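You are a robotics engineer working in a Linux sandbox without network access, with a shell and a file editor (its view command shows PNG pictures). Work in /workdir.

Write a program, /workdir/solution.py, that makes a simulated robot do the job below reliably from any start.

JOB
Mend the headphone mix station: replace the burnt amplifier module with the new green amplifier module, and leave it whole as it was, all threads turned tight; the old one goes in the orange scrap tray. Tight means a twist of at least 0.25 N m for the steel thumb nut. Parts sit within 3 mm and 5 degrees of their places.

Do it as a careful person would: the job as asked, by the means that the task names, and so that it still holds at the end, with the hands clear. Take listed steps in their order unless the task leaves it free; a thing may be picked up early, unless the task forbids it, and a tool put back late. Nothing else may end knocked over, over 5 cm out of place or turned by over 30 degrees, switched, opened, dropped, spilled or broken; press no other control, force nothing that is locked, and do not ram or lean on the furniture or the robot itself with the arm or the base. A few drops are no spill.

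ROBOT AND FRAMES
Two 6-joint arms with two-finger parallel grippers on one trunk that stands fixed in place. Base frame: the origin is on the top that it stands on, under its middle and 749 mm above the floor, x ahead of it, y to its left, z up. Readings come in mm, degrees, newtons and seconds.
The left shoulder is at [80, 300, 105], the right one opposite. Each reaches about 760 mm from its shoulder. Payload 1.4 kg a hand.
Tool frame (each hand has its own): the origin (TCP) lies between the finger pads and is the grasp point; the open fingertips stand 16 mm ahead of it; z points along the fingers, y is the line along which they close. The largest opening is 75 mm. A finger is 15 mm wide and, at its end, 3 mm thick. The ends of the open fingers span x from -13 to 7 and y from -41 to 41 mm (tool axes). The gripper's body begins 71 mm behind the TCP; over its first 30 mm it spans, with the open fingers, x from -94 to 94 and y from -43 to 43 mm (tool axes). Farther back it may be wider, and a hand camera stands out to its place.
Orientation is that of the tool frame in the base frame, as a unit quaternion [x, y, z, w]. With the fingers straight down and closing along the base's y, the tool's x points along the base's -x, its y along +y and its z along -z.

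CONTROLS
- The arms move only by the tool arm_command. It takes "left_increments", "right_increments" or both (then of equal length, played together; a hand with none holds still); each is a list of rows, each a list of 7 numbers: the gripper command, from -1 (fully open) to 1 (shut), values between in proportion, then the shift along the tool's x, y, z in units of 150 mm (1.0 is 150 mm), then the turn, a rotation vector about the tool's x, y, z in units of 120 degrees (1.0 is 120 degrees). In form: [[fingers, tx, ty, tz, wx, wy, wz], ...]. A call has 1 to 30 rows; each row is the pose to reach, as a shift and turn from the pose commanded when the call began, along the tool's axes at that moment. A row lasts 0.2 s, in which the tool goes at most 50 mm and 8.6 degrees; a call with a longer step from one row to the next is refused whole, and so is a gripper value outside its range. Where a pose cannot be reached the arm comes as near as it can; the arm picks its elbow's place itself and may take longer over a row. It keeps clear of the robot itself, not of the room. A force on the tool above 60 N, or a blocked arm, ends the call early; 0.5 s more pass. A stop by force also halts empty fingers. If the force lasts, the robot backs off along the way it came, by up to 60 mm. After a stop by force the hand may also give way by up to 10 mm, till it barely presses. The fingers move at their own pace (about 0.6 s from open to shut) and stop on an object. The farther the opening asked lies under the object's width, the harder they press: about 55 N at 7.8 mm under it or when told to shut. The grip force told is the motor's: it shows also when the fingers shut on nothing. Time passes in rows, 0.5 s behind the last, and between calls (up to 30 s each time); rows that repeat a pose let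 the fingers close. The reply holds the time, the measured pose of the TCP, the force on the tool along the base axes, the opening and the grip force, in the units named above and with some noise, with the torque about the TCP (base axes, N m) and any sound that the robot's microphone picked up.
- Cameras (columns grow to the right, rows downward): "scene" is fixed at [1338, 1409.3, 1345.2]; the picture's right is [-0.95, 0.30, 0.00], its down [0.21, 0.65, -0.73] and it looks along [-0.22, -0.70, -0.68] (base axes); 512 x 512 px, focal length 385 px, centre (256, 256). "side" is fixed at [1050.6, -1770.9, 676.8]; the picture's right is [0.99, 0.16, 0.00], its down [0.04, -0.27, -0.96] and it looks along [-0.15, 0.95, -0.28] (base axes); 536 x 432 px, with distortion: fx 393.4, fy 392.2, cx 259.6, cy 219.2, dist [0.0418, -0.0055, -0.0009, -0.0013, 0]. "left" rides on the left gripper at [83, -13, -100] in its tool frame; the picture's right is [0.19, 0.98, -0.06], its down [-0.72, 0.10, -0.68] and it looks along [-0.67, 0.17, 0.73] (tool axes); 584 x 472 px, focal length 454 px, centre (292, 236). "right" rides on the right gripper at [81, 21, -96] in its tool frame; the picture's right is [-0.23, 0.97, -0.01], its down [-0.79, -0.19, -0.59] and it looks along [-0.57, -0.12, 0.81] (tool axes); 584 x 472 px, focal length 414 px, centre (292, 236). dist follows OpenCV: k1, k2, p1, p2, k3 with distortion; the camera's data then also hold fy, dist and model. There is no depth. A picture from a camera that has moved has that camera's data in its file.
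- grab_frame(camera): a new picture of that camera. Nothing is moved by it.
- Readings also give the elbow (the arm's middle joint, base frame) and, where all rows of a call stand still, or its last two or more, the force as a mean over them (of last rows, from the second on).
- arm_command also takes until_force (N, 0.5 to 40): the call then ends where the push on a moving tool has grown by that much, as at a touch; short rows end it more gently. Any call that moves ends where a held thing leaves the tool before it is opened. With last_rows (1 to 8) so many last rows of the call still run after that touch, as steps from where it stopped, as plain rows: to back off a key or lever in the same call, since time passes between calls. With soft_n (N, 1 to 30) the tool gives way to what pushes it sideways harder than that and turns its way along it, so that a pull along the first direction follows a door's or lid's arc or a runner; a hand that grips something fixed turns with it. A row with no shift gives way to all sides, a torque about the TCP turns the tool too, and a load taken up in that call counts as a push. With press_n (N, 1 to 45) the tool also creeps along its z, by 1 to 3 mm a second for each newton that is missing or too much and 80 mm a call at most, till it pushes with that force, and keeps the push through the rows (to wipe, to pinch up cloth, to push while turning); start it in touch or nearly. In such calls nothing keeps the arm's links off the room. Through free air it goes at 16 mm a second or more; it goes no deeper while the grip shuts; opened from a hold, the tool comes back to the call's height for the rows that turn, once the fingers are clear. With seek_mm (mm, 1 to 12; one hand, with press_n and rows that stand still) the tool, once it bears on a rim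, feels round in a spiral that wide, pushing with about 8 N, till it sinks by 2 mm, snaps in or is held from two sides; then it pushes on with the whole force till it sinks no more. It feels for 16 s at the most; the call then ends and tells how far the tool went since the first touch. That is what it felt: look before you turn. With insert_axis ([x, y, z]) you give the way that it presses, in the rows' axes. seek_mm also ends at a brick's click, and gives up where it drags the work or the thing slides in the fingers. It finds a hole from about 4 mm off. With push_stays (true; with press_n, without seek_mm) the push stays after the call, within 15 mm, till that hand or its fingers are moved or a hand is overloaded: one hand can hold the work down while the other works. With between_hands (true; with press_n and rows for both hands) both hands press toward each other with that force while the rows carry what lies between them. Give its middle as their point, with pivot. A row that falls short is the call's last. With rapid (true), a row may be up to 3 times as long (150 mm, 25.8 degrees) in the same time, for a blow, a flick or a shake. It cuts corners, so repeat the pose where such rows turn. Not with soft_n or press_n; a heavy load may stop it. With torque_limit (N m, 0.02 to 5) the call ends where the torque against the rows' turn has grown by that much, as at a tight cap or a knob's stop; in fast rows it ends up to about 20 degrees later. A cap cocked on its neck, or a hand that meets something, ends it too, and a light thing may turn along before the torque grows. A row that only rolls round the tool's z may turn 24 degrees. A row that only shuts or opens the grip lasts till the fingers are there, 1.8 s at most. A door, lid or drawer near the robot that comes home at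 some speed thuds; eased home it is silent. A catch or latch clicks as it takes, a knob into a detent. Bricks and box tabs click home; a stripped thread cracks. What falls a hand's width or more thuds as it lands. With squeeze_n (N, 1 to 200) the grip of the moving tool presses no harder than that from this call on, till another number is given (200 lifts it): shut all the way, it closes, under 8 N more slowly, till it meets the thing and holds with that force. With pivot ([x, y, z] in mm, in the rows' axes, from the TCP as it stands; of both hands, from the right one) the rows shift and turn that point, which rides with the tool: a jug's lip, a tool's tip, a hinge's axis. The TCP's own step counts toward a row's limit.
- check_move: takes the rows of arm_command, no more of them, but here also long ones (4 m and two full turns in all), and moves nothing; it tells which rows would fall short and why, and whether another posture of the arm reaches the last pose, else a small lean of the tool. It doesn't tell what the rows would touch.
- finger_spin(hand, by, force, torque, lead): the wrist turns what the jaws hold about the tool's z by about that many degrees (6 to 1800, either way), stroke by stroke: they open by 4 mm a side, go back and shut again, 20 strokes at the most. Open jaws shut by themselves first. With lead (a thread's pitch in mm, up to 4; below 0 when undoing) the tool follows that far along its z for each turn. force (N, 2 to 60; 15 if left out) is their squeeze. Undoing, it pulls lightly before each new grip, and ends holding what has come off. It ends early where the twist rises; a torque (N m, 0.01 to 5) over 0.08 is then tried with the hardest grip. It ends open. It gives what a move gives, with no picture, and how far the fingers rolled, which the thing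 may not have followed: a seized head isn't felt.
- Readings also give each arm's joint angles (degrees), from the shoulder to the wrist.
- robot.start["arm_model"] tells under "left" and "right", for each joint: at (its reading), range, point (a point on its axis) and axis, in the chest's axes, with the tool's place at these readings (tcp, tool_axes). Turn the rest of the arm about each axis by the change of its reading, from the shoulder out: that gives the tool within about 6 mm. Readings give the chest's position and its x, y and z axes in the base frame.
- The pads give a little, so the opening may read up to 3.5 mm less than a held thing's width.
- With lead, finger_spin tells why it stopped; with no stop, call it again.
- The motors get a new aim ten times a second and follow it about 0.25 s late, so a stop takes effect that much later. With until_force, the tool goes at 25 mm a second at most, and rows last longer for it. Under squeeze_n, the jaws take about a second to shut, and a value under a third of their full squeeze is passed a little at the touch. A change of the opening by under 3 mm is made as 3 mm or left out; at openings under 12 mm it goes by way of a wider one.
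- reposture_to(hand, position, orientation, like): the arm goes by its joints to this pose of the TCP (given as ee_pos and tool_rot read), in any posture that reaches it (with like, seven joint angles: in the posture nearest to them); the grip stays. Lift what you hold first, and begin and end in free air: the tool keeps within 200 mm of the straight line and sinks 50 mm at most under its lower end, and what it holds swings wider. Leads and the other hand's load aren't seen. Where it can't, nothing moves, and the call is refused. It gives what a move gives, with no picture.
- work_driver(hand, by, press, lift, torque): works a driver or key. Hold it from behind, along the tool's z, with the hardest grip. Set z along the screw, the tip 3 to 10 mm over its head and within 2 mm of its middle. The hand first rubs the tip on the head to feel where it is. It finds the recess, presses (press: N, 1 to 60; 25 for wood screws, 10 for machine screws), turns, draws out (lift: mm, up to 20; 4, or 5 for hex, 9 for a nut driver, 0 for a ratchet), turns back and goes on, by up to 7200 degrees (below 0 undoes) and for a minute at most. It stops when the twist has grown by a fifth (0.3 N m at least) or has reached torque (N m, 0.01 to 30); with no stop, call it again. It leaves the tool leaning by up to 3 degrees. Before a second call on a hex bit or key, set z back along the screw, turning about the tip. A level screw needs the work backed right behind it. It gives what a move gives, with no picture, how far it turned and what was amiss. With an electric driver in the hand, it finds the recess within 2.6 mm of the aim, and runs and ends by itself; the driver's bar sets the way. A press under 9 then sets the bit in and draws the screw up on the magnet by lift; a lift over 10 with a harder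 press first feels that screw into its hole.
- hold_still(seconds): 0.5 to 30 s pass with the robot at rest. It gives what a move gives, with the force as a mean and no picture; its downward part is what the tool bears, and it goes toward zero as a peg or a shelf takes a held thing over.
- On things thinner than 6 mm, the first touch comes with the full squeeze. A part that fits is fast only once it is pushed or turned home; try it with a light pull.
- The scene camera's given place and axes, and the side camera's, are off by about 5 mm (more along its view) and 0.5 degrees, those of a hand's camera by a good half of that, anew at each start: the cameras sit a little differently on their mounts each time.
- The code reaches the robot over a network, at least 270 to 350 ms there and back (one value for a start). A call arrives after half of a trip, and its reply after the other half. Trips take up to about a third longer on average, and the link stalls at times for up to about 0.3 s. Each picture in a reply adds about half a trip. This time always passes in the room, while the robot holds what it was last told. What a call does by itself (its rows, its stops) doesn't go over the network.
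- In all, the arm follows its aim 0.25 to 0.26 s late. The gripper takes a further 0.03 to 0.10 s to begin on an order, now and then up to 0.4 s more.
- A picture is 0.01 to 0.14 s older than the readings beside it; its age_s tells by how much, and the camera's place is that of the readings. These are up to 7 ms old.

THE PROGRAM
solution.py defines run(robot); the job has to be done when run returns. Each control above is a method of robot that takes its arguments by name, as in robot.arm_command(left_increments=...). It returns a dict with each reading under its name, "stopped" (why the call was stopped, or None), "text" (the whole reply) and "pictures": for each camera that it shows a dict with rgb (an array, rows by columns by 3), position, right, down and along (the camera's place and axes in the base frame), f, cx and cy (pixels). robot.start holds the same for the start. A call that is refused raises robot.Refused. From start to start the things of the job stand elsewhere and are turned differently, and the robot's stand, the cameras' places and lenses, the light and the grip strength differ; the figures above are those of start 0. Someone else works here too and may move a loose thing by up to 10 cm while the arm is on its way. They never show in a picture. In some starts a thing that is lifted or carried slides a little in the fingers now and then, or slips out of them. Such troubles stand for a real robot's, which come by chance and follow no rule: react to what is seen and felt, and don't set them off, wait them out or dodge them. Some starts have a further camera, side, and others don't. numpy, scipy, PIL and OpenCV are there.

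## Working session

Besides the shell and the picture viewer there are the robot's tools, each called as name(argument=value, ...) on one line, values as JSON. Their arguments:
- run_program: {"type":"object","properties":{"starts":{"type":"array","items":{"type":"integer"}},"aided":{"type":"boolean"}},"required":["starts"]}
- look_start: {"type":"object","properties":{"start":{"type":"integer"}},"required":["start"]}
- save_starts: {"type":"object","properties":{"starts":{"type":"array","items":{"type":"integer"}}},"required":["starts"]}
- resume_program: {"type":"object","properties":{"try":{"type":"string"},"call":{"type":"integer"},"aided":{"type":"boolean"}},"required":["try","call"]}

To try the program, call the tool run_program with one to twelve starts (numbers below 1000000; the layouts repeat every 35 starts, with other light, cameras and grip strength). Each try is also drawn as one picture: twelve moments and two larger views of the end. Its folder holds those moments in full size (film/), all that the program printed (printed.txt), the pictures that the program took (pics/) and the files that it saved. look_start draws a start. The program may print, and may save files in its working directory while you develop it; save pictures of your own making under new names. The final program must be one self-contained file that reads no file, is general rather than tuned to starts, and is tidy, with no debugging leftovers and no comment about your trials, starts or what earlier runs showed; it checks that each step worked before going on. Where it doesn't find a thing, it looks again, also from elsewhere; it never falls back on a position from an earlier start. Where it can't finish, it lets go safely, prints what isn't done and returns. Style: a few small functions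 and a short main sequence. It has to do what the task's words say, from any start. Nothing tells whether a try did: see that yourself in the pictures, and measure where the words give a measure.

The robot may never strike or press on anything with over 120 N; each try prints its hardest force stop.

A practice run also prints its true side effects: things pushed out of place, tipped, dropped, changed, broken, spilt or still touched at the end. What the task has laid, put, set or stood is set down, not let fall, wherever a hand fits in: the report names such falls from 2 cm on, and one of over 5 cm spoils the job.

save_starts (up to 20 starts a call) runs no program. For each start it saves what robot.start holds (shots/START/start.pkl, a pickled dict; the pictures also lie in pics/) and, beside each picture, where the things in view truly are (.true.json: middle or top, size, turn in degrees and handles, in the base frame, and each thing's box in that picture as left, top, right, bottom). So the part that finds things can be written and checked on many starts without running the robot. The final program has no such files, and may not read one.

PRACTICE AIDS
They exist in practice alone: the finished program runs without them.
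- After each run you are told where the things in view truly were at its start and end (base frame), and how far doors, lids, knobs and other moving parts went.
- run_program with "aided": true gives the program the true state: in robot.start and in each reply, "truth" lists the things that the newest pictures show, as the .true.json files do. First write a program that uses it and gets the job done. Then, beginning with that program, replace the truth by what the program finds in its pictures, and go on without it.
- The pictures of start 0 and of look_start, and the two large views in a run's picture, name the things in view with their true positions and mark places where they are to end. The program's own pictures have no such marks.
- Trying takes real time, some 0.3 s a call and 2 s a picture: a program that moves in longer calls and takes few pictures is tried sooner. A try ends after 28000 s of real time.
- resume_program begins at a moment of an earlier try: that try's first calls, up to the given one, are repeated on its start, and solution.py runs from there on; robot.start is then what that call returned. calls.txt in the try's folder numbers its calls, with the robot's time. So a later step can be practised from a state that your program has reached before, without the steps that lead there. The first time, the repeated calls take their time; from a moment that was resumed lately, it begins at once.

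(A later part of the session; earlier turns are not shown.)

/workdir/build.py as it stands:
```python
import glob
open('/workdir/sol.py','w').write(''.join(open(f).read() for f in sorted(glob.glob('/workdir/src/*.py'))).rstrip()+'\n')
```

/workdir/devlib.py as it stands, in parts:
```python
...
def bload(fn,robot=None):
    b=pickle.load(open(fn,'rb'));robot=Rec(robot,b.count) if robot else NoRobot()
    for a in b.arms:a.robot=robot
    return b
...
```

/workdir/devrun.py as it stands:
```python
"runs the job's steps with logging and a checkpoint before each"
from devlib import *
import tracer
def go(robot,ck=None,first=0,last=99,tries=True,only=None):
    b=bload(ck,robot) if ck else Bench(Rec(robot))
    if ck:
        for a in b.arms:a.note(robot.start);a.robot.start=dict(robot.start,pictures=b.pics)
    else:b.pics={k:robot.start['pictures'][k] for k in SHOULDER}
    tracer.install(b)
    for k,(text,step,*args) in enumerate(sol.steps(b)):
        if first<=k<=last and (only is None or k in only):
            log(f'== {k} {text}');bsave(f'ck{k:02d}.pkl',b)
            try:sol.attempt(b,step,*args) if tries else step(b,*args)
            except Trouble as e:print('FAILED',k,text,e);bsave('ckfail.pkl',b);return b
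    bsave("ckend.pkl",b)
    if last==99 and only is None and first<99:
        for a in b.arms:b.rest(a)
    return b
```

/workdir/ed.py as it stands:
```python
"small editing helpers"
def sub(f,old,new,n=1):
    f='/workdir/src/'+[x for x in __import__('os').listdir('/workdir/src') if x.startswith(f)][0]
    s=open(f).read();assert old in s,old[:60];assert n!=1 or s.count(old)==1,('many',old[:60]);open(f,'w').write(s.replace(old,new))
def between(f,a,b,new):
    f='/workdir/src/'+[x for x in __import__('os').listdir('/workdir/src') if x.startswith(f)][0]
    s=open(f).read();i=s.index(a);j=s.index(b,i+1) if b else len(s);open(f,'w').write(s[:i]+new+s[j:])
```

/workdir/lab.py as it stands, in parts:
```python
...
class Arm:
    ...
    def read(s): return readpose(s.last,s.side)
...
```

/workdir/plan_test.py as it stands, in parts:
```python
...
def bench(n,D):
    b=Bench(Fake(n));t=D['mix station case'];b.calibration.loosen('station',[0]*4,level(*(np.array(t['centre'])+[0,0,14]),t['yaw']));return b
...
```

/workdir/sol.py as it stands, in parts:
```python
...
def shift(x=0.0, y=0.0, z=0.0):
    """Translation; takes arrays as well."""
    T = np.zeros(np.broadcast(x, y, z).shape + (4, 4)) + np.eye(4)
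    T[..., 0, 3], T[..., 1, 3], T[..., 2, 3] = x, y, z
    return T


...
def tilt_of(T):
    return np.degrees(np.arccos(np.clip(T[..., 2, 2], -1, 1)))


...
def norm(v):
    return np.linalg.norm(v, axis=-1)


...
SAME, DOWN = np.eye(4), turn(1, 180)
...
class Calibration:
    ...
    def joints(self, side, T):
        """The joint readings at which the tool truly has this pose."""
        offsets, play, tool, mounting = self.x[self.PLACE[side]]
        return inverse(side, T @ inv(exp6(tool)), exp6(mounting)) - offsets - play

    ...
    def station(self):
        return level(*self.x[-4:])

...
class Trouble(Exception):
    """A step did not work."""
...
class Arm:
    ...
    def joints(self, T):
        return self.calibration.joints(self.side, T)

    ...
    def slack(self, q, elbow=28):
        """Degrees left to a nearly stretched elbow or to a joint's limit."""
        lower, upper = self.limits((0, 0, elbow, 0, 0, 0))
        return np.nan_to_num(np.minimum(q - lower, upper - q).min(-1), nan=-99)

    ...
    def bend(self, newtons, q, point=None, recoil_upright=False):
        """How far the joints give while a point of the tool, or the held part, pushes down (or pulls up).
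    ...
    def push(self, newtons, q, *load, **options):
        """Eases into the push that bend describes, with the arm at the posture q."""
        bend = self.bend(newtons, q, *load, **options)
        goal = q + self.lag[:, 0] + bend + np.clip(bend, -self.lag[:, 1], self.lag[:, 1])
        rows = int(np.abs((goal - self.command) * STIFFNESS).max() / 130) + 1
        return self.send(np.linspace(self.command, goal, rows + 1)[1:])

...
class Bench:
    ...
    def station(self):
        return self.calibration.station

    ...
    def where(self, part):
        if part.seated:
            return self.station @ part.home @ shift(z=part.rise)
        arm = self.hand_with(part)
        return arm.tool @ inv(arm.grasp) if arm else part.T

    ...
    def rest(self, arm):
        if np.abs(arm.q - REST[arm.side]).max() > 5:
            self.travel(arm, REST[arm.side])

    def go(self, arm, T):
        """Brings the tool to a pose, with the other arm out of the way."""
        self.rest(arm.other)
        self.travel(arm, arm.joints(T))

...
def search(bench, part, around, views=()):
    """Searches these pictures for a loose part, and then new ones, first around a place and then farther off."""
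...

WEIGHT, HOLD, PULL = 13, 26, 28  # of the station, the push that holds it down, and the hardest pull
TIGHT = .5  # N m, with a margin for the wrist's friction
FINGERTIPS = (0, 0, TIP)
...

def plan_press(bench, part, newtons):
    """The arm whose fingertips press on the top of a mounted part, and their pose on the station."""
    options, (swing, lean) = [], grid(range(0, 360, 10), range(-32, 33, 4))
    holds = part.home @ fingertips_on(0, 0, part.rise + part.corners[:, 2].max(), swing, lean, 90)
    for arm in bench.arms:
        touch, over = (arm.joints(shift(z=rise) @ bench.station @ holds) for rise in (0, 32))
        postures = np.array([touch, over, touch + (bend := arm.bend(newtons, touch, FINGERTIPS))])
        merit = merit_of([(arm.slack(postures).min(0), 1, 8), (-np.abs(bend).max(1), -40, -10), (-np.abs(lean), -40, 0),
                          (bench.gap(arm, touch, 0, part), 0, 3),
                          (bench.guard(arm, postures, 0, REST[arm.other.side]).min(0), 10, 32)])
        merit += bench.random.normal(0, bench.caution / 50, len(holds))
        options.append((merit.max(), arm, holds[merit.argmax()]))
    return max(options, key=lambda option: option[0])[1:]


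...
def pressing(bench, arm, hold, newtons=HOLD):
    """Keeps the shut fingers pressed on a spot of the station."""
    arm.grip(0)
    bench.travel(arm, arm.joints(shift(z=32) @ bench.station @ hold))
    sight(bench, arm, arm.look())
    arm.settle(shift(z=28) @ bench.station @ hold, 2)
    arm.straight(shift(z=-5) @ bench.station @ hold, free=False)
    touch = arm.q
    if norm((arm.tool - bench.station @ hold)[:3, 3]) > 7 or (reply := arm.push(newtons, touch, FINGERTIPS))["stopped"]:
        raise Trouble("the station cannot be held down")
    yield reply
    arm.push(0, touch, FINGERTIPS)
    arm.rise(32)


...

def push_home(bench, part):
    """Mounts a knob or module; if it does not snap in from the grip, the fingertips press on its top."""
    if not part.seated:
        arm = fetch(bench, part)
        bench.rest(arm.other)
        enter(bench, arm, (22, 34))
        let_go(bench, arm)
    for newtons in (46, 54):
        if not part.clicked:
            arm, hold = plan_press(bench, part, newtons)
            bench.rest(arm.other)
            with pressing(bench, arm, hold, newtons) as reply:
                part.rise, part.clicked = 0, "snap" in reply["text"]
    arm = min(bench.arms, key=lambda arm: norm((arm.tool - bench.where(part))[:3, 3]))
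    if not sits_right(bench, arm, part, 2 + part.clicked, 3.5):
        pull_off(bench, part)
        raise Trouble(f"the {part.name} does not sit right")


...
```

```bash
cd /workdir && cat > x.py <<'EOF'
from ed import *
sub('h_','WEIGHT, HOLD, PULL = 13, 26, 28  # of the station, the push that holds it down, and the hardest pull',
 'WEIGHT, HOLD, PULL, PRESS = 13, 26, 28, 52  # of the station, the push that holds it down, the hardest pull and push')
sub('h_','def plan_press(bench, part, newtons):','def plan_press(bench, part):')
sub('h_','(bend := arm.bend(newtons, touch, FINGERTIPS))','(bend := arm.bend(PRESS, touch, FINGERTIPS))')
sub('h_','(arm.slack(postures).min(0), 1, 8), (-np.abs(bend).max(1), -40, -10), (-np.abs(lean), -40, 0),','(arm.slack(postures).min(0), 1, 7), (-np.abs(bend).max(1), -40, -10), (-np.abs(lean), -32, 0),')
sub('i_','''    """Keeps the shut fingers pressed on a spot of the station."""''','''    """Keeps the shut fingers pressed on a spot of the station; gives the posture in which they touched it."""''')
sub('i_','''(reply := arm.push(newtons, touch, FINGERTIPS))["stopped"]:
        raise Trouble("the station cannot be held down")
    yield reply''','''arm.push(newtons, touch, FINGERTIPS)["stopped"]:
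        raise Trouble("the station cannot be held down")
    yield touch''')
between('i_','    for newtons in (46, 54):','    arm = min(bench.arms, key=lambda arm: norm((arm.tool - bench.where(part))','''    if not part.clicked:
        press_on_top(bench, part)
''')
sub('i_','''def push_home(bench, part):''','''def press_on_top(bench, part):
    """Presses on a mounted part with the fingertips, harder and harder, until it snaps in."""
    arm, hold = plan_press(bench, part)
    bench.rest(arm.other)
    with pressing(bench, arm, hold, 4) as touch:
        for newtons in np.linspace(HOLD, PRESS, 4):
            reply = arm.push(newtons, touch, FINGERTIPS)
            part.rise, part.clicked = 0, "snap" in reply["text"]
            if part.clicked or reply["stopped"]:
                break


def push_home(bench, part):''')
EOF
python x.py && python build.py && python -m pyflakes sol.py 2>/dev/null; sed -n '/^def press_on_top/,/^def lay_plate/p' sol.py
cat > solution.py <<'EOF'
import sys;sys.path.insert(0,'/workdir')
from devrun import *
_enter=sol.enter
def weak(bench,arm,pushes,*a):
    return _enter(bench,arm,((20,) if arm.part is bench.new else (10,)) if len(pushes)==2 else pushes,*a)
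sol.enter=weak
_press=sol.press_on_top
def twice(bench,part):
    _press(bench,part)
    if part.name[:4] in ('blue','whit'):_press(bench,part)
sol.press_on_top=twice
def run(robot):go(robot)
EOF
python - <<'EOF'
import sys;sys.path.insert(0,'/workdir')
from devlib import *
b=bload('/workdir/runs/066_start364/ckfail.pkl')
b.caution=0
for p in b.knobs:
    p.seated=True
    a,h=plan_press(b,p);q,o=(a.joints(shift(z=z)@b.station@h) for z in (0,32));print(p.name,a.side,tilt_of(h@DOWN).round(),a.slack(np.array([q,o,q+a.bend(52,q,FINGERTIPS)])))
EOF
```

```text
def press_on_top(bench, part):
    """Presses on a mounted part with the fingertips, harder and harder, until it snaps in."""
    arm, hold = plan_press(bench, part)
    bench.rest(arm.other)
    with pressing(bench, arm, hold, 4) as touch:
        for newtons in np.linspace(HOLD, PRESS, 4):
            reply = arm.push(newtons, touch, FINGERTIPS)
            part.rise, part.clicked = 0, "snap" in reply["text"]
            if part.clicked or reply["stopped"]:
                break


def push_home(bench, part):
    """Mounts a knob or module; if it does not snap in from the grip, the fingertips press on its top."""
    if not part.seated:
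        arm = fetch(bench, part)
        bench.rest(arm.other)
        enter(bench, arm, (22, 34))
        let_go(bench, arm)
    if not part.clicked:
        press_on_top(bench, part)
    arm = min(bench.arms, key=lambda arm: norm((arm.tool - bench.where(part))[:3, 3]))
    if not sits_right(bench, arm, part, 2 + part.clicked, 3.5):
        pull_off(bench, part)
        raise Trouble(f"the {part.name} does not sit right")


def lay_plate(bench, plate):
red knob right 0.0 [16.92  9.76 23.75]
yellow knob right 0.0 [14.45  7.1  15.44]
green knob right 4.0 [14.9   7.09 10.96]
blue knob left 12.0 [15.84  6.97  8.09]
white knob left 12.0 [17.22  8.74  7.96]
```

run_program(starts=[364,434,376,392])

```text
start 364: the program ran to its end; ended at 2483 s after 1489 calls; force stops 1, the hardest at 60 N; side effects: none; picture: runs/067_start364/film.png
truly, at the start (base frame, mm): mix station case middle [403.0, -17.0, 21.0], turned 55.0 degrees; mix station faceplate middle [403.0, -17.0, 43.0], turned 55.0 degrees; green amplifier module middle [423.0, 359.0, 13.0], turned -134.0 degrees; steel thumb nut middle [325.0, -67.0, 42.0], turned 55.0 degrees; steel thumb nut middle [425.0, 73.0, 42.0], turned 55.0 degrees; red level knob middle [380.0, -104.0, 47.0], turned 55.0 degrees; yellow level knob middle [404.0, -70.0, 47.0], turned 55.0 degrees; green level knob middle [429.0, -36.0, 47.0], turned 55.0 degrees; blue level knob middle [453.0, -1.0, 47.0], turned 55.0 degrees; white level knob middle [478.0, 33.0, 47.0], turned 55.0 degrees; orange scrap tray top [270.0, 219.0, 5.0], turned -142.0 degrees; grey spares board middle [355.0, 294.0, 0.0], turned 104.0 degrees; orange scrap tray middle [270.0, 219.0, 12.0], turned -142.0 degrees; pink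 polishing cloth middle [195.0, -557.0, 10.0], its own corners [[210.0, -668.0, -7.0], [189.0, -576.0, -8.0], [103.0, -503.0, -8.0], [292.0, -538.0, -8.0]], 32% lying open; blue album cassette middle [331.0, -322.0, -271.0], turned -179.0 degrees; black stylus scale middle [379.0, 266.0, -295.0], turned 98.0 degrees
truly, at the end (base frame, mm): mix station case middle [400.0, -17.0, 21.0], turned 56.0 degrees; mix station faceplate middle [400.0, -18.0, 43.0], turned 56.0 degrees; green amplifier module middle [380.0, -4.0, 17.0], turned 56.0 degrees; steel thumb nut middle [324.0, -69.0, 42.0], turned 151.0 degrees; steel thumb nut middle [420.0, 73.0, 42.0], turned -17.0 degrees; red level knob middle [379.0, -105.0, 47.0], turned 55.0 degrees; yellow level knob middle [403.0, -70.0, 47.0], turned 56.0 degrees; green level knob middle [427.0, -35.0, 47.0], turned 55.0 degrees; blue level knob middle [450.0, -1.0, 47.0], turned 56.0 degrees; white level knob middle [474.0, 34.0, 47.0], turned 53.0 degrees; orange scrap tray top [271.0, 220.0, 5.0], turned -142.0 degrees; orange scrap tray middle [271.0, 220.0, 12.0], turned -142.0 degrees; grey spares board middle [355.0, 294.0, 0.0], turned 104.0 degrees; pink polishing cloth middle [195.0, -557.0, 10.0], its own corners [[210.0, -668.0, -7.0], [189.0, -576.0, -8.0], [103.0, -503.0, -8.0], [292.0, -538.0, -8.0]], 32% lying open; yellow kids t-shirt middle [73.0, 560.0, 23.0], its own corners (two of the hem, then the upper outer ends) [[152.0, 568.0, -7.0], [81.0, 556.0, -7.0], [20.0, 656.0, -7.0], [132.0, 486.0, -7.0]], the middle of its top edge [-11.0, 579.0, -3.0], 20% lying open; box leaflet middle [-197.0, 442.0, 226.0], turned 90.0 degrees

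start 434: the program ran to its end; ended at 2231 s after 1274 calls; force stops 0; side effects: none; picture: runs/067_start434/film.png
truly, at the start (base frame, mm): mix station case middle [403.0, -17.0, 21.0], turned 55.0 degrees; mix station faceplate middle [403.0, -17.0, 43.0], turned 55.0 degrees; green amplifier module middle [423.0, 359.0, 13.0], turned -134.0 degrees; steel thumb nut middle [325.0, -67.0, 42.0], turned 55.0 degrees; steel thumb nut middle [425.0, 73.0, 42.0], turned 55.0 degrees; red level knob middle [380.0, -104.0, 47.0], turned 55.0 degrees; yellow level knob middle [404.0, -70.0, 47.0], turned 55.0 degrees; green level knob middle [429.0, -36.0, 47.0], turned 55.0 degrees; blue level knob middle [453.0, -1.0, 47.0], turned 55.0 degrees; white level knob middle [478.0, 33.0, 47.0], turned 55.0 degrees; orange scrap tray top [270.0, 219.0, 5.0], turned -142.0 degrees; grey spares board middle [355.0, 294.0, 0.0], turned 104.0 degrees; orange scrap tray middle [270.0, 219.0, 12.0], turned -142.0 degrees; pink polishing cloth middle [195.0, -557.0, 10.0], its own corners [[210.0, -668.0, -7.0], [189.0, -576.0, -8.0], [103.0, -503.0, -8.0], [292.0, -538.0, -8.0]], 32% lying open; black stylus scale middle [379.0, 266.0, -295.0], turned 98.0 degrees; yellow kids t-shirt middle [73.0, 560.0, 23.0], its own corners (two of the hem, then the upper outer ends) [[152.0, 568.0, -7.0], [81.0, 556.0, -7.0], [20.0, 656.0, -7.0], [132.0, 486.0, -7.0]], the middle of its top edge [-11.0, 579.0, -3.0], 20% lying open
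truly, at the end (base frame, mm): mix station case middle [399.0, -15.0, 21.0], turned 56.0 degrees; mix station faceplate middle [399.0, -14.0, 43.0], turned 56.0 degrees; green amplifier module middle [379.0, -2.0, 17.0], turned 56.0 degrees; steel thumb nut middle [323.0, -68.0, 42.0], turned -162.0 degrees; steel thumb nut middle [419.0, 75.0, 42.0], turned -74.0 degrees; red level knob middle [379.0, -103.0, 47.0], turned 55.0 degrees; yellow level knob middle [403.0, -68.0, 47.0], turned 56.0 degrees; green level knob middle [426.0, -33.0, 47.0], turned 56.0 degrees; blue level knob middle [449.0, 2.0, 47.0], turned 56.0 degrees; white level knob middle [473.0, 37.0, 47.0], turned 56.0 degrees; orange scrap tray top [271.0, 219.0, 5.0], turned -142.0 degrees; orange scrap tray middle [271.0, 219.0, 12.0], turned -142.0 degrees; grey spares board middle [355.0, 294.0, 0.0], turned 104.0 degrees; pink polishing cloth middle [195.0, -557.0, 10.0], its own corners [[210.0, -668.0, -7.0], [189.0, -576.0, -8.0], [103.0, -503.0, -8.0], [292.0, -538.0, -8.0]], 32% lying open; yellow kids t-shirt middle [73.0, 560.0, 23.0], its own corners (two of the hem, then the upper outer ends) [[152.0, 568.0, -7.0], [81.0, 556.0, -7.0], [20.0, 656.0, -7.0], [132.0, 486.0, -7.0]], the middle of its top edge [-11.0, 579.0, -3.0], 20% lying open; box leaflet middle [-195.0, 441.0, 226.0], turned 91.0 degrees

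start 376: the program ran to its end; ended at 2425 s after 1369 calls; force stops 0; side effects: none; picture: runs/067_start376/film.png
truly, at the start (base frame, mm): mix station case middle [343.0, -46.0, 27.0], turned 23.0 degrees; mix station faceplate middle [343.0, -46.0, 50.0], turned 23.0 degrees; green amplifier module middle [394.0, 331.0, 19.0], turned -6.0 degrees; steel thumb nut middle [251.0, -48.0, 49.0], turned 23.0 degrees; steel thumb nut middle [409.0, 19.0, 49.0], turned 23.0 degrees; red level knob middle [278.0, -108.0, 54.0], turned 23.0 degrees; yellow level knob middle [317.0, -92.0, 54.0], turned 23.0 degrees; green level knob middle [356.0, -76.0, 54.0], turned 23.0 degrees; blue level knob middle [394.0, -59.0, 54.0], turned 23.0 degrees; white level knob middle [433.0, -43.0, 54.0], turned 23.0 degrees; orange scrap tray top [279.0, 329.0, 11.0], turned 87.0 degrees; grey spares board middle [319.0, 281.0, 6.0], turned 90.0 degrees; orange scrap tray middle [279.0, 329.0, 18.0], turned 87.0 degrees; pink polishing cloth middle [120.0, -553.0, 17.0], its own corners [[125.0, -665.0, 0.0], [112.0, -570.0, -1.0], [33.0, -490.0, -1.0], [218.0, -542.0, -1.0]], 32% lying open; yellow kids t-shirt middle [100.0, 571.0, 30.0], its own corners (two of the hem, then the upper outer ends) [[180.0, 572.0, 0.0], [107.0, 567.0, 0.0], [56.0, 672.0, -1.0], [152.0, 492.0, -1.0]], the middle of its top edge [18.0, 597.0, 3.0], 20% lying open
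truly, at the end (base frame, mm): mix station case middle [336.0, -33.0, 27.0], turned 20.0 degrees; mix station faceplate middle [337.0, -33.0, 50.0], turned 20.0 degrees; green amplifier module middle [328.0, -10.0, 24.0], turned 20.0 degrees; steel thumb nut middle [244.0, -31.0, 49.0], turned 105.0 degrees; steel thumb nut middle [405.0, 29.0, 49.0], turned -164.0 degrees; red level knob middle [269.0, -92.0, 54.0], turned 20.0 degrees; yellow level knob middle [308.0, -78.0, 54.0], turned 21.0 degrees; green level knob middle [347.0, -63.0, 54.0], turned 20.0 degrees; blue level knob middle [387.0, -48.0, 54.0], turned 20.0 degrees; white level knob middle [426.0, -34.0, 54.0], turned 17.0 degrees; burnt amplifier module middle [277.0, 331.0, 23.0], turned -4.0 degrees; orange scrap tray top [279.0, 329.0, 11.0], turned 87.0 degrees; orange scrap tray middle [279.0, 329.0, 18.0], turned 87.0 degrees; grey spares board middle [319.0, 281.0, 6.0], turned 90.0 degrees; pink polishing cloth middle [120.0, -553.0, 17.0], its own corners [[125.0, -665.0, 0.0], [112.0, -570.0, -1.0], [33.0, -490.0, -1.0], [218.0, -542.0, -1.0]], 32% lying open; yellow kids t-shirt middle [100.0, 571.0, 30.0], its own corners (two of the hem, then the upper outer ends) [[180.0, 572.0, 0.0], [107.0, 567.0, 0.0], [56.0, 672.0, -1.0], [152.0, 492.0, -1.0]], the middle of its top edge [18.0, 597.0, 3.0], 20% lying open

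start 392: the program ran to its end; ended at 2166 s after 1268 calls; force stops 1, the hardest at 60 N; side effects: none; picture: runs/067_start392/film.png
truly, at the start (base frame, mm): mix station case middle [234.0, -207.0, 25.0], turned -100.0 degrees; mix station faceplate middle [234.0, -207.0, 47.0], turned -100.0 degrees; green amplifier module middle [98.0, -580.0, 8.0], turned -177.0 degrees; steel thumb nut middle [282.0, -128.0, 46.0], turned -100.0 degrees; steel thumb nut middle [253.0, -297.0, 46.0], turned -100.0 degrees; red level knob middle [216.0, -119.0, 51.0], turned -100.0 degrees; yellow level knob middle [209.0, -160.0, 51.0], turned -100.0 degrees; green level knob middle [202.0, -201.0, 51.0], turned -100.0 degrees; blue level knob middle [195.0, -243.0, 51.0], turned -100.0 degrees; white level knob middle [188.0, -284.0, 51.0], turned -100.0 degrees; orange scrap tray top [215.0, -442.0, 9.0], turned 56.0 degrees; pink polishing cloth middle [261.0, 337.0, 14.0], its own corners [[239.0, 446.0, -3.0], [266.0, 355.0, -3.0], [357.0, 289.0, -3.0], [166.0, 311.0, -3.0]], 32% lying open; care kit leaflet middle [605.0, 259.0, 231.0], turned -83.0 degrees; orange scrap tray middle [215.0, -442.0, 16.0], turned 56.0 degrees; mix station leaflet middle [662.0, -196.0, 231.0], turned -84.0 degrees; grey spares board middle [170.0, -486.0, 4.0], turned -88.0 degrees
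truly, at the end (base frame, mm): mix station case middle [235.0, -207.0, 25.0], turned -99.0 degrees; mix station faceplate middle [235.0, -206.0, 47.0], turned -99.0 degrees; green amplifier module middle [259.0, -210.0, 21.0], turned -100.0 degrees; steel thumb nut middle [282.0, -127.0, 46.0], turned -21.0 degrees; steel thumb nut middle [255.0, -297.0, 46.0], turned 127.0 degrees; red level knob middle [216.0, -119.0, 51.0], turned -99.0 degrees; yellow level knob middle [210.0, -160.0, 51.0], turned -99.0 degrees; green level knob middle [203.0, -202.0, 51.0], turned -98.0 degrees; blue level knob middle [197.0, -243.0, 51.0], turned -99.0 degrees; white level knob middle [190.0, -285.0, 51.0], turned -98.0 degrees; orange scrap tray top [215.0, -442.0, 9.0], turned 56.0 degrees; pink polishing cloth middle [261.0, 337.0, 14.0], its own corners [[239.0, 446.0, -3.0], [266.0, 355.0, -3.0], [357.0, 289.0, -3.0], [166.0, 311.0, -3.0]], 32% lying open; orange scrap tray middle [215.0, -442.0, 16.0], turned 56.0 degrees; grey spares board middle [170.0, -486.0, 4.0], turned -88.0 degrees; care kit leaflet middle [605.0, 259.0, 231.0], turned -83.0 degrees; mix station leaflet middle [662.0, -196.0, 231.0], turned -84.0 degrees
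```

```bash
cd /workdir; cp sol.py solution.py; for s in 364 434 376 392; do echo "#### $s"; grep -E "== 1[0-8]|snap|push (left|right) (26.00|34.67|43.33|52.00)| x |blocked|limit|sits_right" runs/067_start$s/log.txt | sed -E 's/ \[[^]]*\] 0 0 15.80//; s/the commanded pose.*//' | cut -c1-150 | grep -v "= True"; done
```

```text
#### 364
== 10 plug in the new module
  796 x enter: the new module does not go in
 796 x push_home: the new module does not go in
 893 push right 26.00 =  F[-0.4 -2.6 25.4] w0.0 (1.2 27.5 5.5 y70.1 t0.5) 
   ! 894 ['heard: snap', 'stopped in row 2 (right hand): the force on the tool passed its limit at 60 N (the readings are from after the stop); 
 894 push right 34.67 =  F[1.3 0.5 2.2] w0.0 (0.1 23.5 8.8 y70.0 t0.5) 
== 11 put the faceplate back
== 12 screw the left thumb nut tight
     945 x take: the left thumb nut is not where it was
    945 x pick_up: the left thumb nut is not where it was
   945 x fetch: the left thumb nut is not where it was
  945 x start_thread: the left thumb nut is not where it was
 945 x screw_on: the left thumb nut is not where it was
== 13 screw the right thumb nut tight
== 14 put the red knob back
 1226 push right 26.00 =  F[-2.2 -1.8 25.3] w0.0 (-84.4 -31.1 34.8 y39.9 t0.8) 
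   ! 1227 ['heard: snap']
 1227 push right 34.67 =  F[-3.4 -2.4 31. ] w0.0 (-85.9 -29.6 29.0 y40.0 t1.7) 
== 15 put the yellow knob back
   ! 1255 ['heard: snap']
== 16 put the green knob back
 1297 push right 26.00 =  F[-1.9 -0.8 23.9] w0.0 (-3.0 -28.1 32.8 y69.6 t3.1) 
 1298 push right 34.67 =  F[ 3.2  2.5 34.1] w0.0 (-3.7 -27.1 27.3 y69.6 t2.4) 
   ! 1299 ['heard: snap']
 1299 push right 43.33 =  F[ 2.5  1.8 41.4] w0.0 (-4.2 -26.9 25.2 y69.6 t2.1) 
== 17 put the blue knob back
 1360 push left 26.00 =  F[-4.6  2.6 24.3] w0.0 (47.2 -23.7 28.3 y-9.9 t10.0) 
 1361 push left 34.67 =  F[-0.7  1.  33.1] w0.0 (46.4 -22.5 27.0 y-10.2 t9.7) 
   ! 1362 ['heard: snap']
 1362 push left 43.33 =  F[-5.9  3.6 40.6] w0.0 (47.4 -21.3 25.1 y-10.1 t9.3) 
 1374 push left 26.00 =  F[-2.   0.6 26.1] w0.0 (45.3 -24.4 28.5 y-10.3 t10.8) 
 1375 push left 34.67 =  F[ 0.6  0.1 34. ] w0.0 (47.3 -23.6 26.3 y-10.3 t10.1) 
 1376 push left 43.33 =  F[-9.3  4.4 39.1] w0.0 (46.4 -22.4 25.1 y-10.4 t9.7) 
   ! 1377 ['stopped in row 2 (left hand): the arm was blocked (hand on something outside); 
 1377 push left 52.00 =  F[ 0.4 -0.5 -0.1] w0.0 (43.0 -30.0 36.9 y-10.0 t12.7) 
== 18 put the white knob back
 1465 push left 26.00 =  F[-2.7 -0.1 25.2] w0.0 (86.0 -23.4 28.7 y0.1 t10.5) 
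 1466 push left 34.67 =  F[ 2.1 -1.  34.3] w0.0 (86.5 -22.2 27.5 y0.0 t10.3) 
   ! 1467 ['heard: snap', 'stopped in row 2 (left hand): the arm was blocked (hand on something outside); 
 1467 push left 43.33 =  F[ 3.1 -2.5  3.2] w0.0 (82.8 -28.9 37.1 y0.2 t12.5) 
 1480 push left 26.00 =  F[-3.3  0.6 24.7] w0.0 (88.7 -23.7 27.8 y0.2 t10.1) 
 1481 push left 34.67 =  F[-6.1  1.8 31.2] w0.0 (86.8 -22.3 26.5 y-0.0 t9.9) 
   ! 1482 ['stopped in row 2 (left hand): the arm was blocked (hand on something outside); 
 1482 push left 43.33 =  F[ 1.9 -2.9  4.1] w0.0 (85.3 -29.0 37.0 y0.4 t12.4) 
#### 434
== 10 plug in the new module
 702 push right 26.00 =  F[-2.7 -2.2 24.8] w0.0 (-7.1 26.6 4.9 y69.9 t2.3) 
 703 push right 34.67 =  F[-0.2 -4.2 31.1] w0.0 (-9.0 27.5 0.0 y69.8 t3.1) 
   ! 704 ['heard: snap']
 704 push right 43.33 =  F[-2.5 -4.7 38.3] w0.0 (-7.7 27.1 -2.9 y69.7 t2.9) 
== 11 put the faceplate back
== 12 screw the left thumb nut tight
== 13 screw the right thumb nut tight
== 14 put the red knob back
   ! 1100 ['heard: snap']
== 15 put the yellow knob back
   ! 1136 ['heard: snap']
== 16 put the green knob back
 1181 push right 26.00 =  F[-3.  -2.5 23.6] w0.0 (-4.5 -28.9 30.6 y69.9 t2.7) 
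   ! 1182 ['heard: snap']
 1182 push right 34.67 =  F[-0.7 -2.  29.9] w0.0 (-5.9 -27.3 26.0 y69.9 t1.8) 
== 17 put the blue knob back
   ! 1223 ['heard: snap']
== 18 put the white knob back
   ! 1266 ['heard: snap']
#### 376
== 10 plug in the new module
 766 push right 26.00 =  F[-1.7 -0.9 24.2] w0.0 (2.1 24.8 3.1 y-60.1 t0.4) 
   ! 767 ['heard: snap']
 767 push right 34.67 =  F[ 1.2 -0.8 33. ] w0.0 (-0.5 22.7 -0.4 y-60.0 t1.1) 
== 11 put the faceplate back
== 12 screw the left thumb nut tight
== 13 screw the right thumb nut tight
     935 x take: the right thumb nut is not where it was
    935 x pick_up: the right thumb nut is not where it was
   935 x fetch: the right thumb nut is not where it was
  935 x start_thread: the right thumb nut is not where it was
 935 x screw_on: the right thumb nut is not where it was
== 14 put the red knob back
   ! 1120 ['heard: snap']
== 15 put the yellow knob back
    1130 x take: the yellow knob is not where it was
   1130 x pick_up: the yellow knob is not where it was
  1130 x fetch: the yellow knob is not where it was
 1130 x push_home: the yellow knob is not where it was
 1198 push right 26.00 =  F[-1.1  0.2 26.3] w0.0 (-43.2 -31.6 35.5 y49.6 t0.3) 
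   ! 1199 ['heard: snap']
 1199 push right 34.67 =  F[-1.8 -2.2 30. ] w0.0 (-44.7 -31.4 29.9 y49.5 t1.0) 
== 16 put the green knob back
 1238 push right 26.00 =  F[-0.4 -0.3 25.8] w0.0 (-1.3 -33.6 33.4 y-60.1 t0.8) 
   ! 1239 ['heard: snap']
 1239 push right 34.67 =  F[-0.5 -1.4 32.9] w0.0 (-1.8 -33.8 29.1 y-60.0 t1.3) 
== 17 put the blue knob back
 1281 push right 26.00 =  F[-0.8  0.6 25. ] w0.0 (38.6 -32.3 31.9 y-90.0 t1.3) 
 1282 push right 34.67 =  F[ 0.4  1.5 31.3] w0.0 (37.6 -32.7 28.2 y-89.9 t2.0) 
   ! 1283 ['heard: snap']
 1283 push right 43.33 =  F[-2.8 -0.8 39.5] w0.0 (37.3 -33.1 25.9 y-90.0 t2.3) 
 1294 push right 26.00 =  F[-0.3 -0.5 24.2] w0.0 (39.1 -32.8 31.8 y-89.8 t1.1) 
 1295 push right 34.67 =  F[ 0.7  1.3 34. ] w0.0 (38.0 -33.2 27.5 y-89.8 t1.9) 
 1296 push right 43.33 =  F[ 0.2 -0.4 39.4] w0.0 (37.4 -33.5 26.5 y-89.8 t2.1) 
 1297 push right 52.00 =  F[-2.6 -0.1 45.5] w0.0 (36.8 -33.6 25.3 y-89.7 t2.4) 
== 18 put the white knob back
 1344 push right 26.00 =  F[-1.2 -1.2 24.1] w0.0 (80.8 -33.0 30.6 y-79.8 t2.9) 
 1345 push right 34.67 =  F[ 2.1  2.2 30.4] w0.0 (80.5 -33.7 26.2 y-79.7 t2.4) 
   ! 1346 ['heard: snap']
 1346 push right 43.33 =  F[-0.9  0.4 40.4] w0.0 (79.5 -33.0 24.0 y-79.6 t2.1) 
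 1357 push right 26.00 =  F[-0.8  0.3 24.1] w0.0 (78.7 -33.3 30.4 y-79.8 t2.7) 
 1358 push right 34.67 =  F[ 1.1  1.1 31.5] w0.0 (77.9 -33.7 25.8 y-79.7 t2.0) 
 1359 push right 43.33 =  F[ 0.5  0.6 39.5] w0.0 (77.3 -33.6 24.3 y-79.7 t1.8) 
 1360 push right 52.00 =  F[-0.9  0.4 46.5] w0.0 (76.8 -34.3 23.1 y-79.7 t1.6) 
#### 392
== 10 plug in the new module
 635 push right 26.00 =  F[ 0.1  0.3 24.2] w0.0 (-1.1 25.3 8.9 y89.8 t0.2) 
 636 push right 34.67 =  F[ 0.7  1.2 31. ] w0.0 (0.3 23.9 6.2 y89.6 t0.5) 
   ! 637 ['heard: snap', 'stopped in row 1 (right hand): the force on the tool passed its limit at 60 N (the readings are from after the stop); 
 637 push right 43.33 =  F[-0.1  0.4  1.8] w0.0 (-3.0 21.7 9.7 y89.5 t1.2) 
== 11 put the faceplate back
== 12 screw the left thumb nut tight
== 13 screw the right thumb nut tight
== 14 put the red knob back
   ! 944 ['heard: snap']
 944 push right 26.00 =  F[-0.6  1.  24.6] w0.0 (-83.5 -31.4 35.0 y109.9 t0.6) 
== 15 put the yellow knob back
 999 push right 26.00 =  F[-1.1  1.6 25.5] w0.0 (-40.5 -33.3 35.5 y99.9 t0.9) 
   ! 1000 ['heard: snap']
 1000 push right 34.67 =  F[ 0.7  3.1 34.8] w0.0 (-40.0 -33.4 33.3 y100.2 t1.2) 
 1013 sits_right  right yellow knob 3 3.50 = False  
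 1042 x push_home: the yellow knob does not sit right
 1104 push right 26.00 =  F[-0.5  0.6 26.4] w0.0 (-42.6 -35.4 36.2 y139.5 t3.5) 
   ! 1105 ['heard: snap']
 1105 push right 34.67 =  F[ 0.5  1.5 32.8] w0.0 (-42.2 -35.3 33.3 y139.3 t3.5) 
== 16 put the green knob back
 1147 push right 26.00 =  F[ 0.1  1.  25. ] w0.0 (2.2 -32.8 35.6 y90.2 t1.1) 
 1148 push right 34.67 =  F[ 1.3  1.6 31.9] w0.0 (2.3 -33.0 34.4 y90.4 t1.3) 
   ! 1149 ['heard: snap']
 1149 push right 43.33 =  F[ 1.6  2.5 39.8] w0.0 (2.4 -33.3 33.3 y90.2 t1.6) 
== 17 put the blue knob back
 1191 push right 26.00 =  F[ 1.2  1.6 24.7] w0.0 (41.6 -32.6 35.9 y69.7 t4.8) 
   ! 1192 ['heard: snap']
 1192 push right 34.67 =  F[ 0.4  3.  32.8] w0.0 (41.9 -33.0 34.2 y69.6 t4.9) 
 1203 push right 26.00 =  F[ 0.2 -0.4 25.1] w0.0 (42.1 -33.1 35.6 y70.0 t4.6) 
 1204 push right 34.67 =  F[ 2.2  0.3 30.9] w0.0 (42.8 -33.6 34.4 y69.7 t4.7) 
 1205 push right 43.33 =  F[-0.3  1.8 40.1] w0.0 (43.1 -33.5 33.9 y69.8 t4.7) 
 1206 push right 52.00 =  F[ 1.4 -0.1 48.6] w0.0 (42.7 -33.9 33.3 y69.9 t4.8) 
== 18 put the white knob back
 1248 push right 26.00 =  F[-0.5  2.  26.9] w0.0 (82.5 -30.8 36.7 y70.0 t8.3) 
   ! 1249 ['heard: snap']
 1249 push right 34.67 =  F[ 0.8 -0.5 32.7] w0.0 (82.0 -32.0 34.3 y70.1 t8.5) 
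 1259 push right 26.00 =  F[-0.5  0.6 25.8] w0.0 (81.8 -30.9 35.5 y69.9 t8.3) 
 1260 push right 34.67 =  F[ 0.3  1.8 31.6] w0.0 (82.5 -32.0 34.3 y69.8 t8.6) 
 1261 push right 43.33 =  F[ 0.4  1.  40.8] w0.0 (82.5 -31.9 33.9 y69.8 t8.6) 
 1262 push right 52.00 =  F[-0.2  1.3 48. ] w0.0 (82.0 -31.9 33.4 y69.8 t8.5) 
```

```bash
cd /workdir && sed -i "s/f\[5:8\]<'045' or f\[5:8\]=='065'/f[5:8]<'066'/" /dev/null; python - <<'EOF'
import glob,re
for f in sorted(glob.glob('/workdir/runs/06[67]*/log.txt')):
    t=open(f).read()
    for s in (10,14,15,16,17,18):
        m=re.search(rf'== {s} .*?(== {s+1}|\Z)',t,re.S)
        if not m:continue
        out=[];snap=False;N=None
        for l in m.group(0).split('\n'):
            if 'snap' in l:snap=True
            if '> enter' in l:out.append('|'+l.split()[4])
            k=re.search(r'push (left|right) (\d+) .*seat\[(.*?)\]',l)
            if k:
                if k.group(2)!='0':N=k.group(2)
                else:out.append(f"{float(k.group(3).split()[2]):.1f}{'*' if snap else ''}");snap=False
        print(f[14:-8],s,' '.join(out))
EOF
echo; awk '$1>=926 && $1<=952' runs/067_start364/log.txt | cut -c1-200; grep -n "left thumb nut" runs/067_start364/log.txt | grep -E "locate|set_down" | cut -c1-200| head -4
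```

```text
066_start364 10 |left 5.2 4.7 5.3 2.7
066_start364 14 |right 0.9
066_start364 15 |right 0.8
066_start364 16 |right 2.2
066_start364 17 |left 1.2
067_start364 10 |left 4.7 5.6 4.2 4.8 5.4 4.4 5.2 4.5 |right 3.8 2.6
067_start364 14 |right 0.1
067_start364 15 |right -1.1*
067_start364 16 |right 1.1
067_start364 17 |right 0.5
067_start364 18 |left 14.7 14.4 14.4 2.2
067_start376 10 |left 5.1 4.3 4.8 5.4 2.8
067_start376 14 |right 0.1*
067_start376 15 |right 1.2
067_start376 16 |right 0.8
067_start376 17 |right 1.0
067_start376 18 |right 1.4
067_start392 10 |right 3.5 3.2
067_start392 14 |right 1.5
067_start392 15 |right 1.3 |right 0.9*
067_start392 16 |right 1.7
067_start392 17 |right 1.5
067_start392 18 |right 2.0
067_start434 10 |left 5.2 5.4 2.3
067_start434 14 |right -0.7*
067_start434 15 |right 0.5*
067_start434 16 |right 1.6
067_start434 17 |right -0.6*
067_start434 18 |left 0.4*

   927 check_hand right  = M0.93/225 (410.9 -23.2 59.3 y53.9 t1.3) [ -4.39  26.13  17.12  -0.06 -11.89  -0.27] w29.8 
   929 trim right (409.6 -24.3 53.1 y53.6 t0.5) 0.40 = True [ 0.24  0.15  6.14  0.39 -0.43  0.22] 
   930 check_hand right  = M0.94/226 (409.6 -24.1 59.2 y53.8 t0.9) [ -4.39  26.13  17.12  -0.06 -11.88  -0.27] w29.8 
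   931 trim right (409.2 -24.1 53.1 y53.6 t0.4) 0.41 = False [ 0.32 -0.27  6.17  0.22 -0.46  0.23] 
  932 touch_down  right 0 <function post_watcher.<locals = (409.3 -24.0 34.7 y53.6 t0.4) F[-1.7 -0.6 -2.4] w29.8 seat[-0.43 -0.   18.87  0.51 -0.07  0.34] 
  933 push right 1 [43.25 35.63 72.79 59.47 -1.8  -9.67] =  F[4.  4.9 7.6] w29.8 seat[-0.51  0.36 -0.27  0.28  0.1   0.27] 
  934 push right 0 [43.25 35.63 72.79 59.47 -1.8  -9.67] =  F[1.3 2.  4.5] w29.8 seat[-0.67 -0.12 -0.05  0.27  0.02  0.2 ] 
 934 t1532 > let_go  right
  939 track   faceplate (409.0 -24.8 34.7 y53.5 t0.0) = M0.90/267 (408.2 -24.7 35.3 y53.8 t0.2)  
 939 locate   faceplate = True (408.2 -24.7 35.3 y53.8 t0.2) 
939 t1537 > screw_on  left thumb nut
 939 t1537 > start_thread  left thumb nut
  939 t1537 > fetch  left thumb nut
   939 t1537 > pick_up  left thumb nut
    939 plan_pick  left thumb nut = right (0.0 0.0 20.5 y0.0 t180.0)  
    939 t1537 > take  right left thumb nut (0.0 0.0 20.5 y0.0 t180.0)
      945 track   left thumb nut (241.4 -8.7 -7.8 y-70.4 t0.4) = M0.00/0 (244.4 10.6 -21.2 y-70.4 t0.4)  
      945 detect_near   left thumb nut (241.4 -8.7 -7.8 y-70.4 t0.4) = M0.04/2 (264.5 9.1 -10.4 y70.0 t0.0)  
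     945 locate   left thumb nut = False (241.4 -8.7 -7.8 y-70.4 t0.4) 
     945 x take: the left thumb nut is not where it was
    945 x pick_up: the left thumb nut is not where it was
   945 x fetch: the left thumb nut is not where it was
  945 x start_thread: the left thumb nut is not where it was
 945 x screw_on: the left thumb nut is not where it was
945 t1547 > recover 
 949 t1552 > find_station 
293:  437 locate   left thumb nut = True (241.4 -8.7 -7.8 y-70.4 t0.4) 
768:     945 locate   left thumb nut = False (241.4 -8.7 -7.8 y-70.4 t0.4) 
806:     979 locate   left thumb nut = True (165.6 33.0 -5.8 y29.8 t0.5) 
808:     983 locate   left thumb nut = True (166.8 33.7 -6.6 y26.2 t1.0) sed: couldn't edit /dev/null: not a regular file
```

```bash
cd /workdir && python - <<'EOF'
import re
for l in open('/workdir/runs/067_start376/log.txt'):
    m=re.search(r'moved \[(.*?)\]',l)
    if l.startswith('=='):last=l.strip()
    if m and max(abs(float(x)) for x in m.group(1).split())>1.2:print(last,l.strip()[:200])
EOF
grep -E "(right thumb nut|yellow knob)" runs/067_start376/log.txt | grep -E "locate|set_down| x take|> find" | cut -c1-200; awk '$1>=1000 && $1<=1014' runs/067_start392/log.txt | grep seat_error | cut -c1-200
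```

```text
== 0 find the station, the tray and the new module 56 sight left 0.89/473 [-6.36  9.95  1.25 -3.36  0.59 -0.41] moved [-4.9  21.56 -1.26]
== 0 find the station, the tray and the new module 63 sight right 0.91/424 [17.75  4.85 -1.43 -0.61 -0.72  3.48] moved [14.11  5.07  2.28]
== 0 find the station, the tray and the new module 68 sight left 0.89/418 [ 1.86  1.9  -4.55 -0.77 -0.78  0.05] moved [-1.36  2.57  0.76]
== 1 take off the red knob 136 sight right 0.80/220 [-1.34  0.63  0.23  0.03  0.14 -1.25] moved [-1.24  0.3  -1.29]
== 2 take off the yellow knob 163 sight left 0.75/237 [ 0.8   2.09  0.28 -0.49 -0.09  1.23] moved [-0.72  1.41  0.34]
== 12 screw the left thumb nut tight 911 sight left 0.86/169 [-2.67  2.62  0.83 -0.24 -0.19 -1.45] moved [-2.6  3.  -1.3]
== 12 screw the left thumb nut tight 924 sight right 0.85/76 [ 1.09  1.08  1.7  -0.16 -0.17 -1.4 ] moved [ 0.77  1.15 -1.36]
== 13 screw the right thumb nut tight 1023 sight left 0.90/102 [ 0.35  1.14 -0.06 -0.11  0.09  0.92] moved [0.19 1.23 0.86]
== 13 screw the right thumb nut tight 1064 sight right 0.85/173 [ 1.57  2.61  0.1   0.19 -0.45  1.31] moved [ 1.43 -0.05  0.64]
  190 locate   yellow knob = True (364.4 -161.3 -0.1 y11.3 t0.5) 
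  521 locate   right thumb nut = True (215.8 -136.5 3.1 y162.1 t1.0) 
     932 locate   right thumb nut = True (215.5 -135.3 -1.3 y165.3 t1.0) 
     935 locate   right thumb nut = False (215.5 -135.3 -1.3 y165.3 t1.0) 
     935 x take: the right thumb nut is not where it was
    944 t1685 > find  right thumb nut
     960 locate   right thumb nut = True (215.4 -137.9 -0.1 y0.8 t0.8) 
     964 locate   right thumb nut = True (213.9 -138.2 0.9 y-1.1 t1.0) 
    1130 locate   yellow knob = False (364.4 -161.3 -0.1 y11.3 t0.5) 
    1130 x take: the yellow knob is not where it was
   1139 t2075 > find  yellow knob
    1163 locate   yellow knob = True (406.8 -198.9 0.5 y10.2 t1.0) 
    1167 locate   yellow knob = True (406.4 -199.6 -0.8 y10.3 t0.6) 
  1004 seat_error  yellow knob (199.0 -160.4 42.4 y-98.7 t0.3) = -0.28 -5.31 3.22 0.41  
  1007 seat_error  yellow knob (200.4 -160.4 42.1 y-98.8 t0.4) = -0.05 -5.14 0.72 0.52  
  1010 seat_error  yellow knob (199.6 -160.1 41.2 y-98.5 t0.1) = -0.30 -5.44 2.86 0.31  
  1013 seat_error  yellow knob (199.4 -161.8 42.6 y-98.4 t0.2) = -0.29 -5.42 3.04 0.36  
```

```bash
cd /workdir && python build.py && cp sol.py solution.py && cp sol.py old/solution_run068.py && python -c "import ast;ast.parse(open('solution.py').read())" && grep -nE "open\(|pickle|import " solution.py; wc -l solution.py
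```

```text
6:import contextlib
7:import functools
8:import itertools
10:import cv2
11:import numpy as np
12:from scipy.spatial.transform import Rotation
2145 solution.py
```

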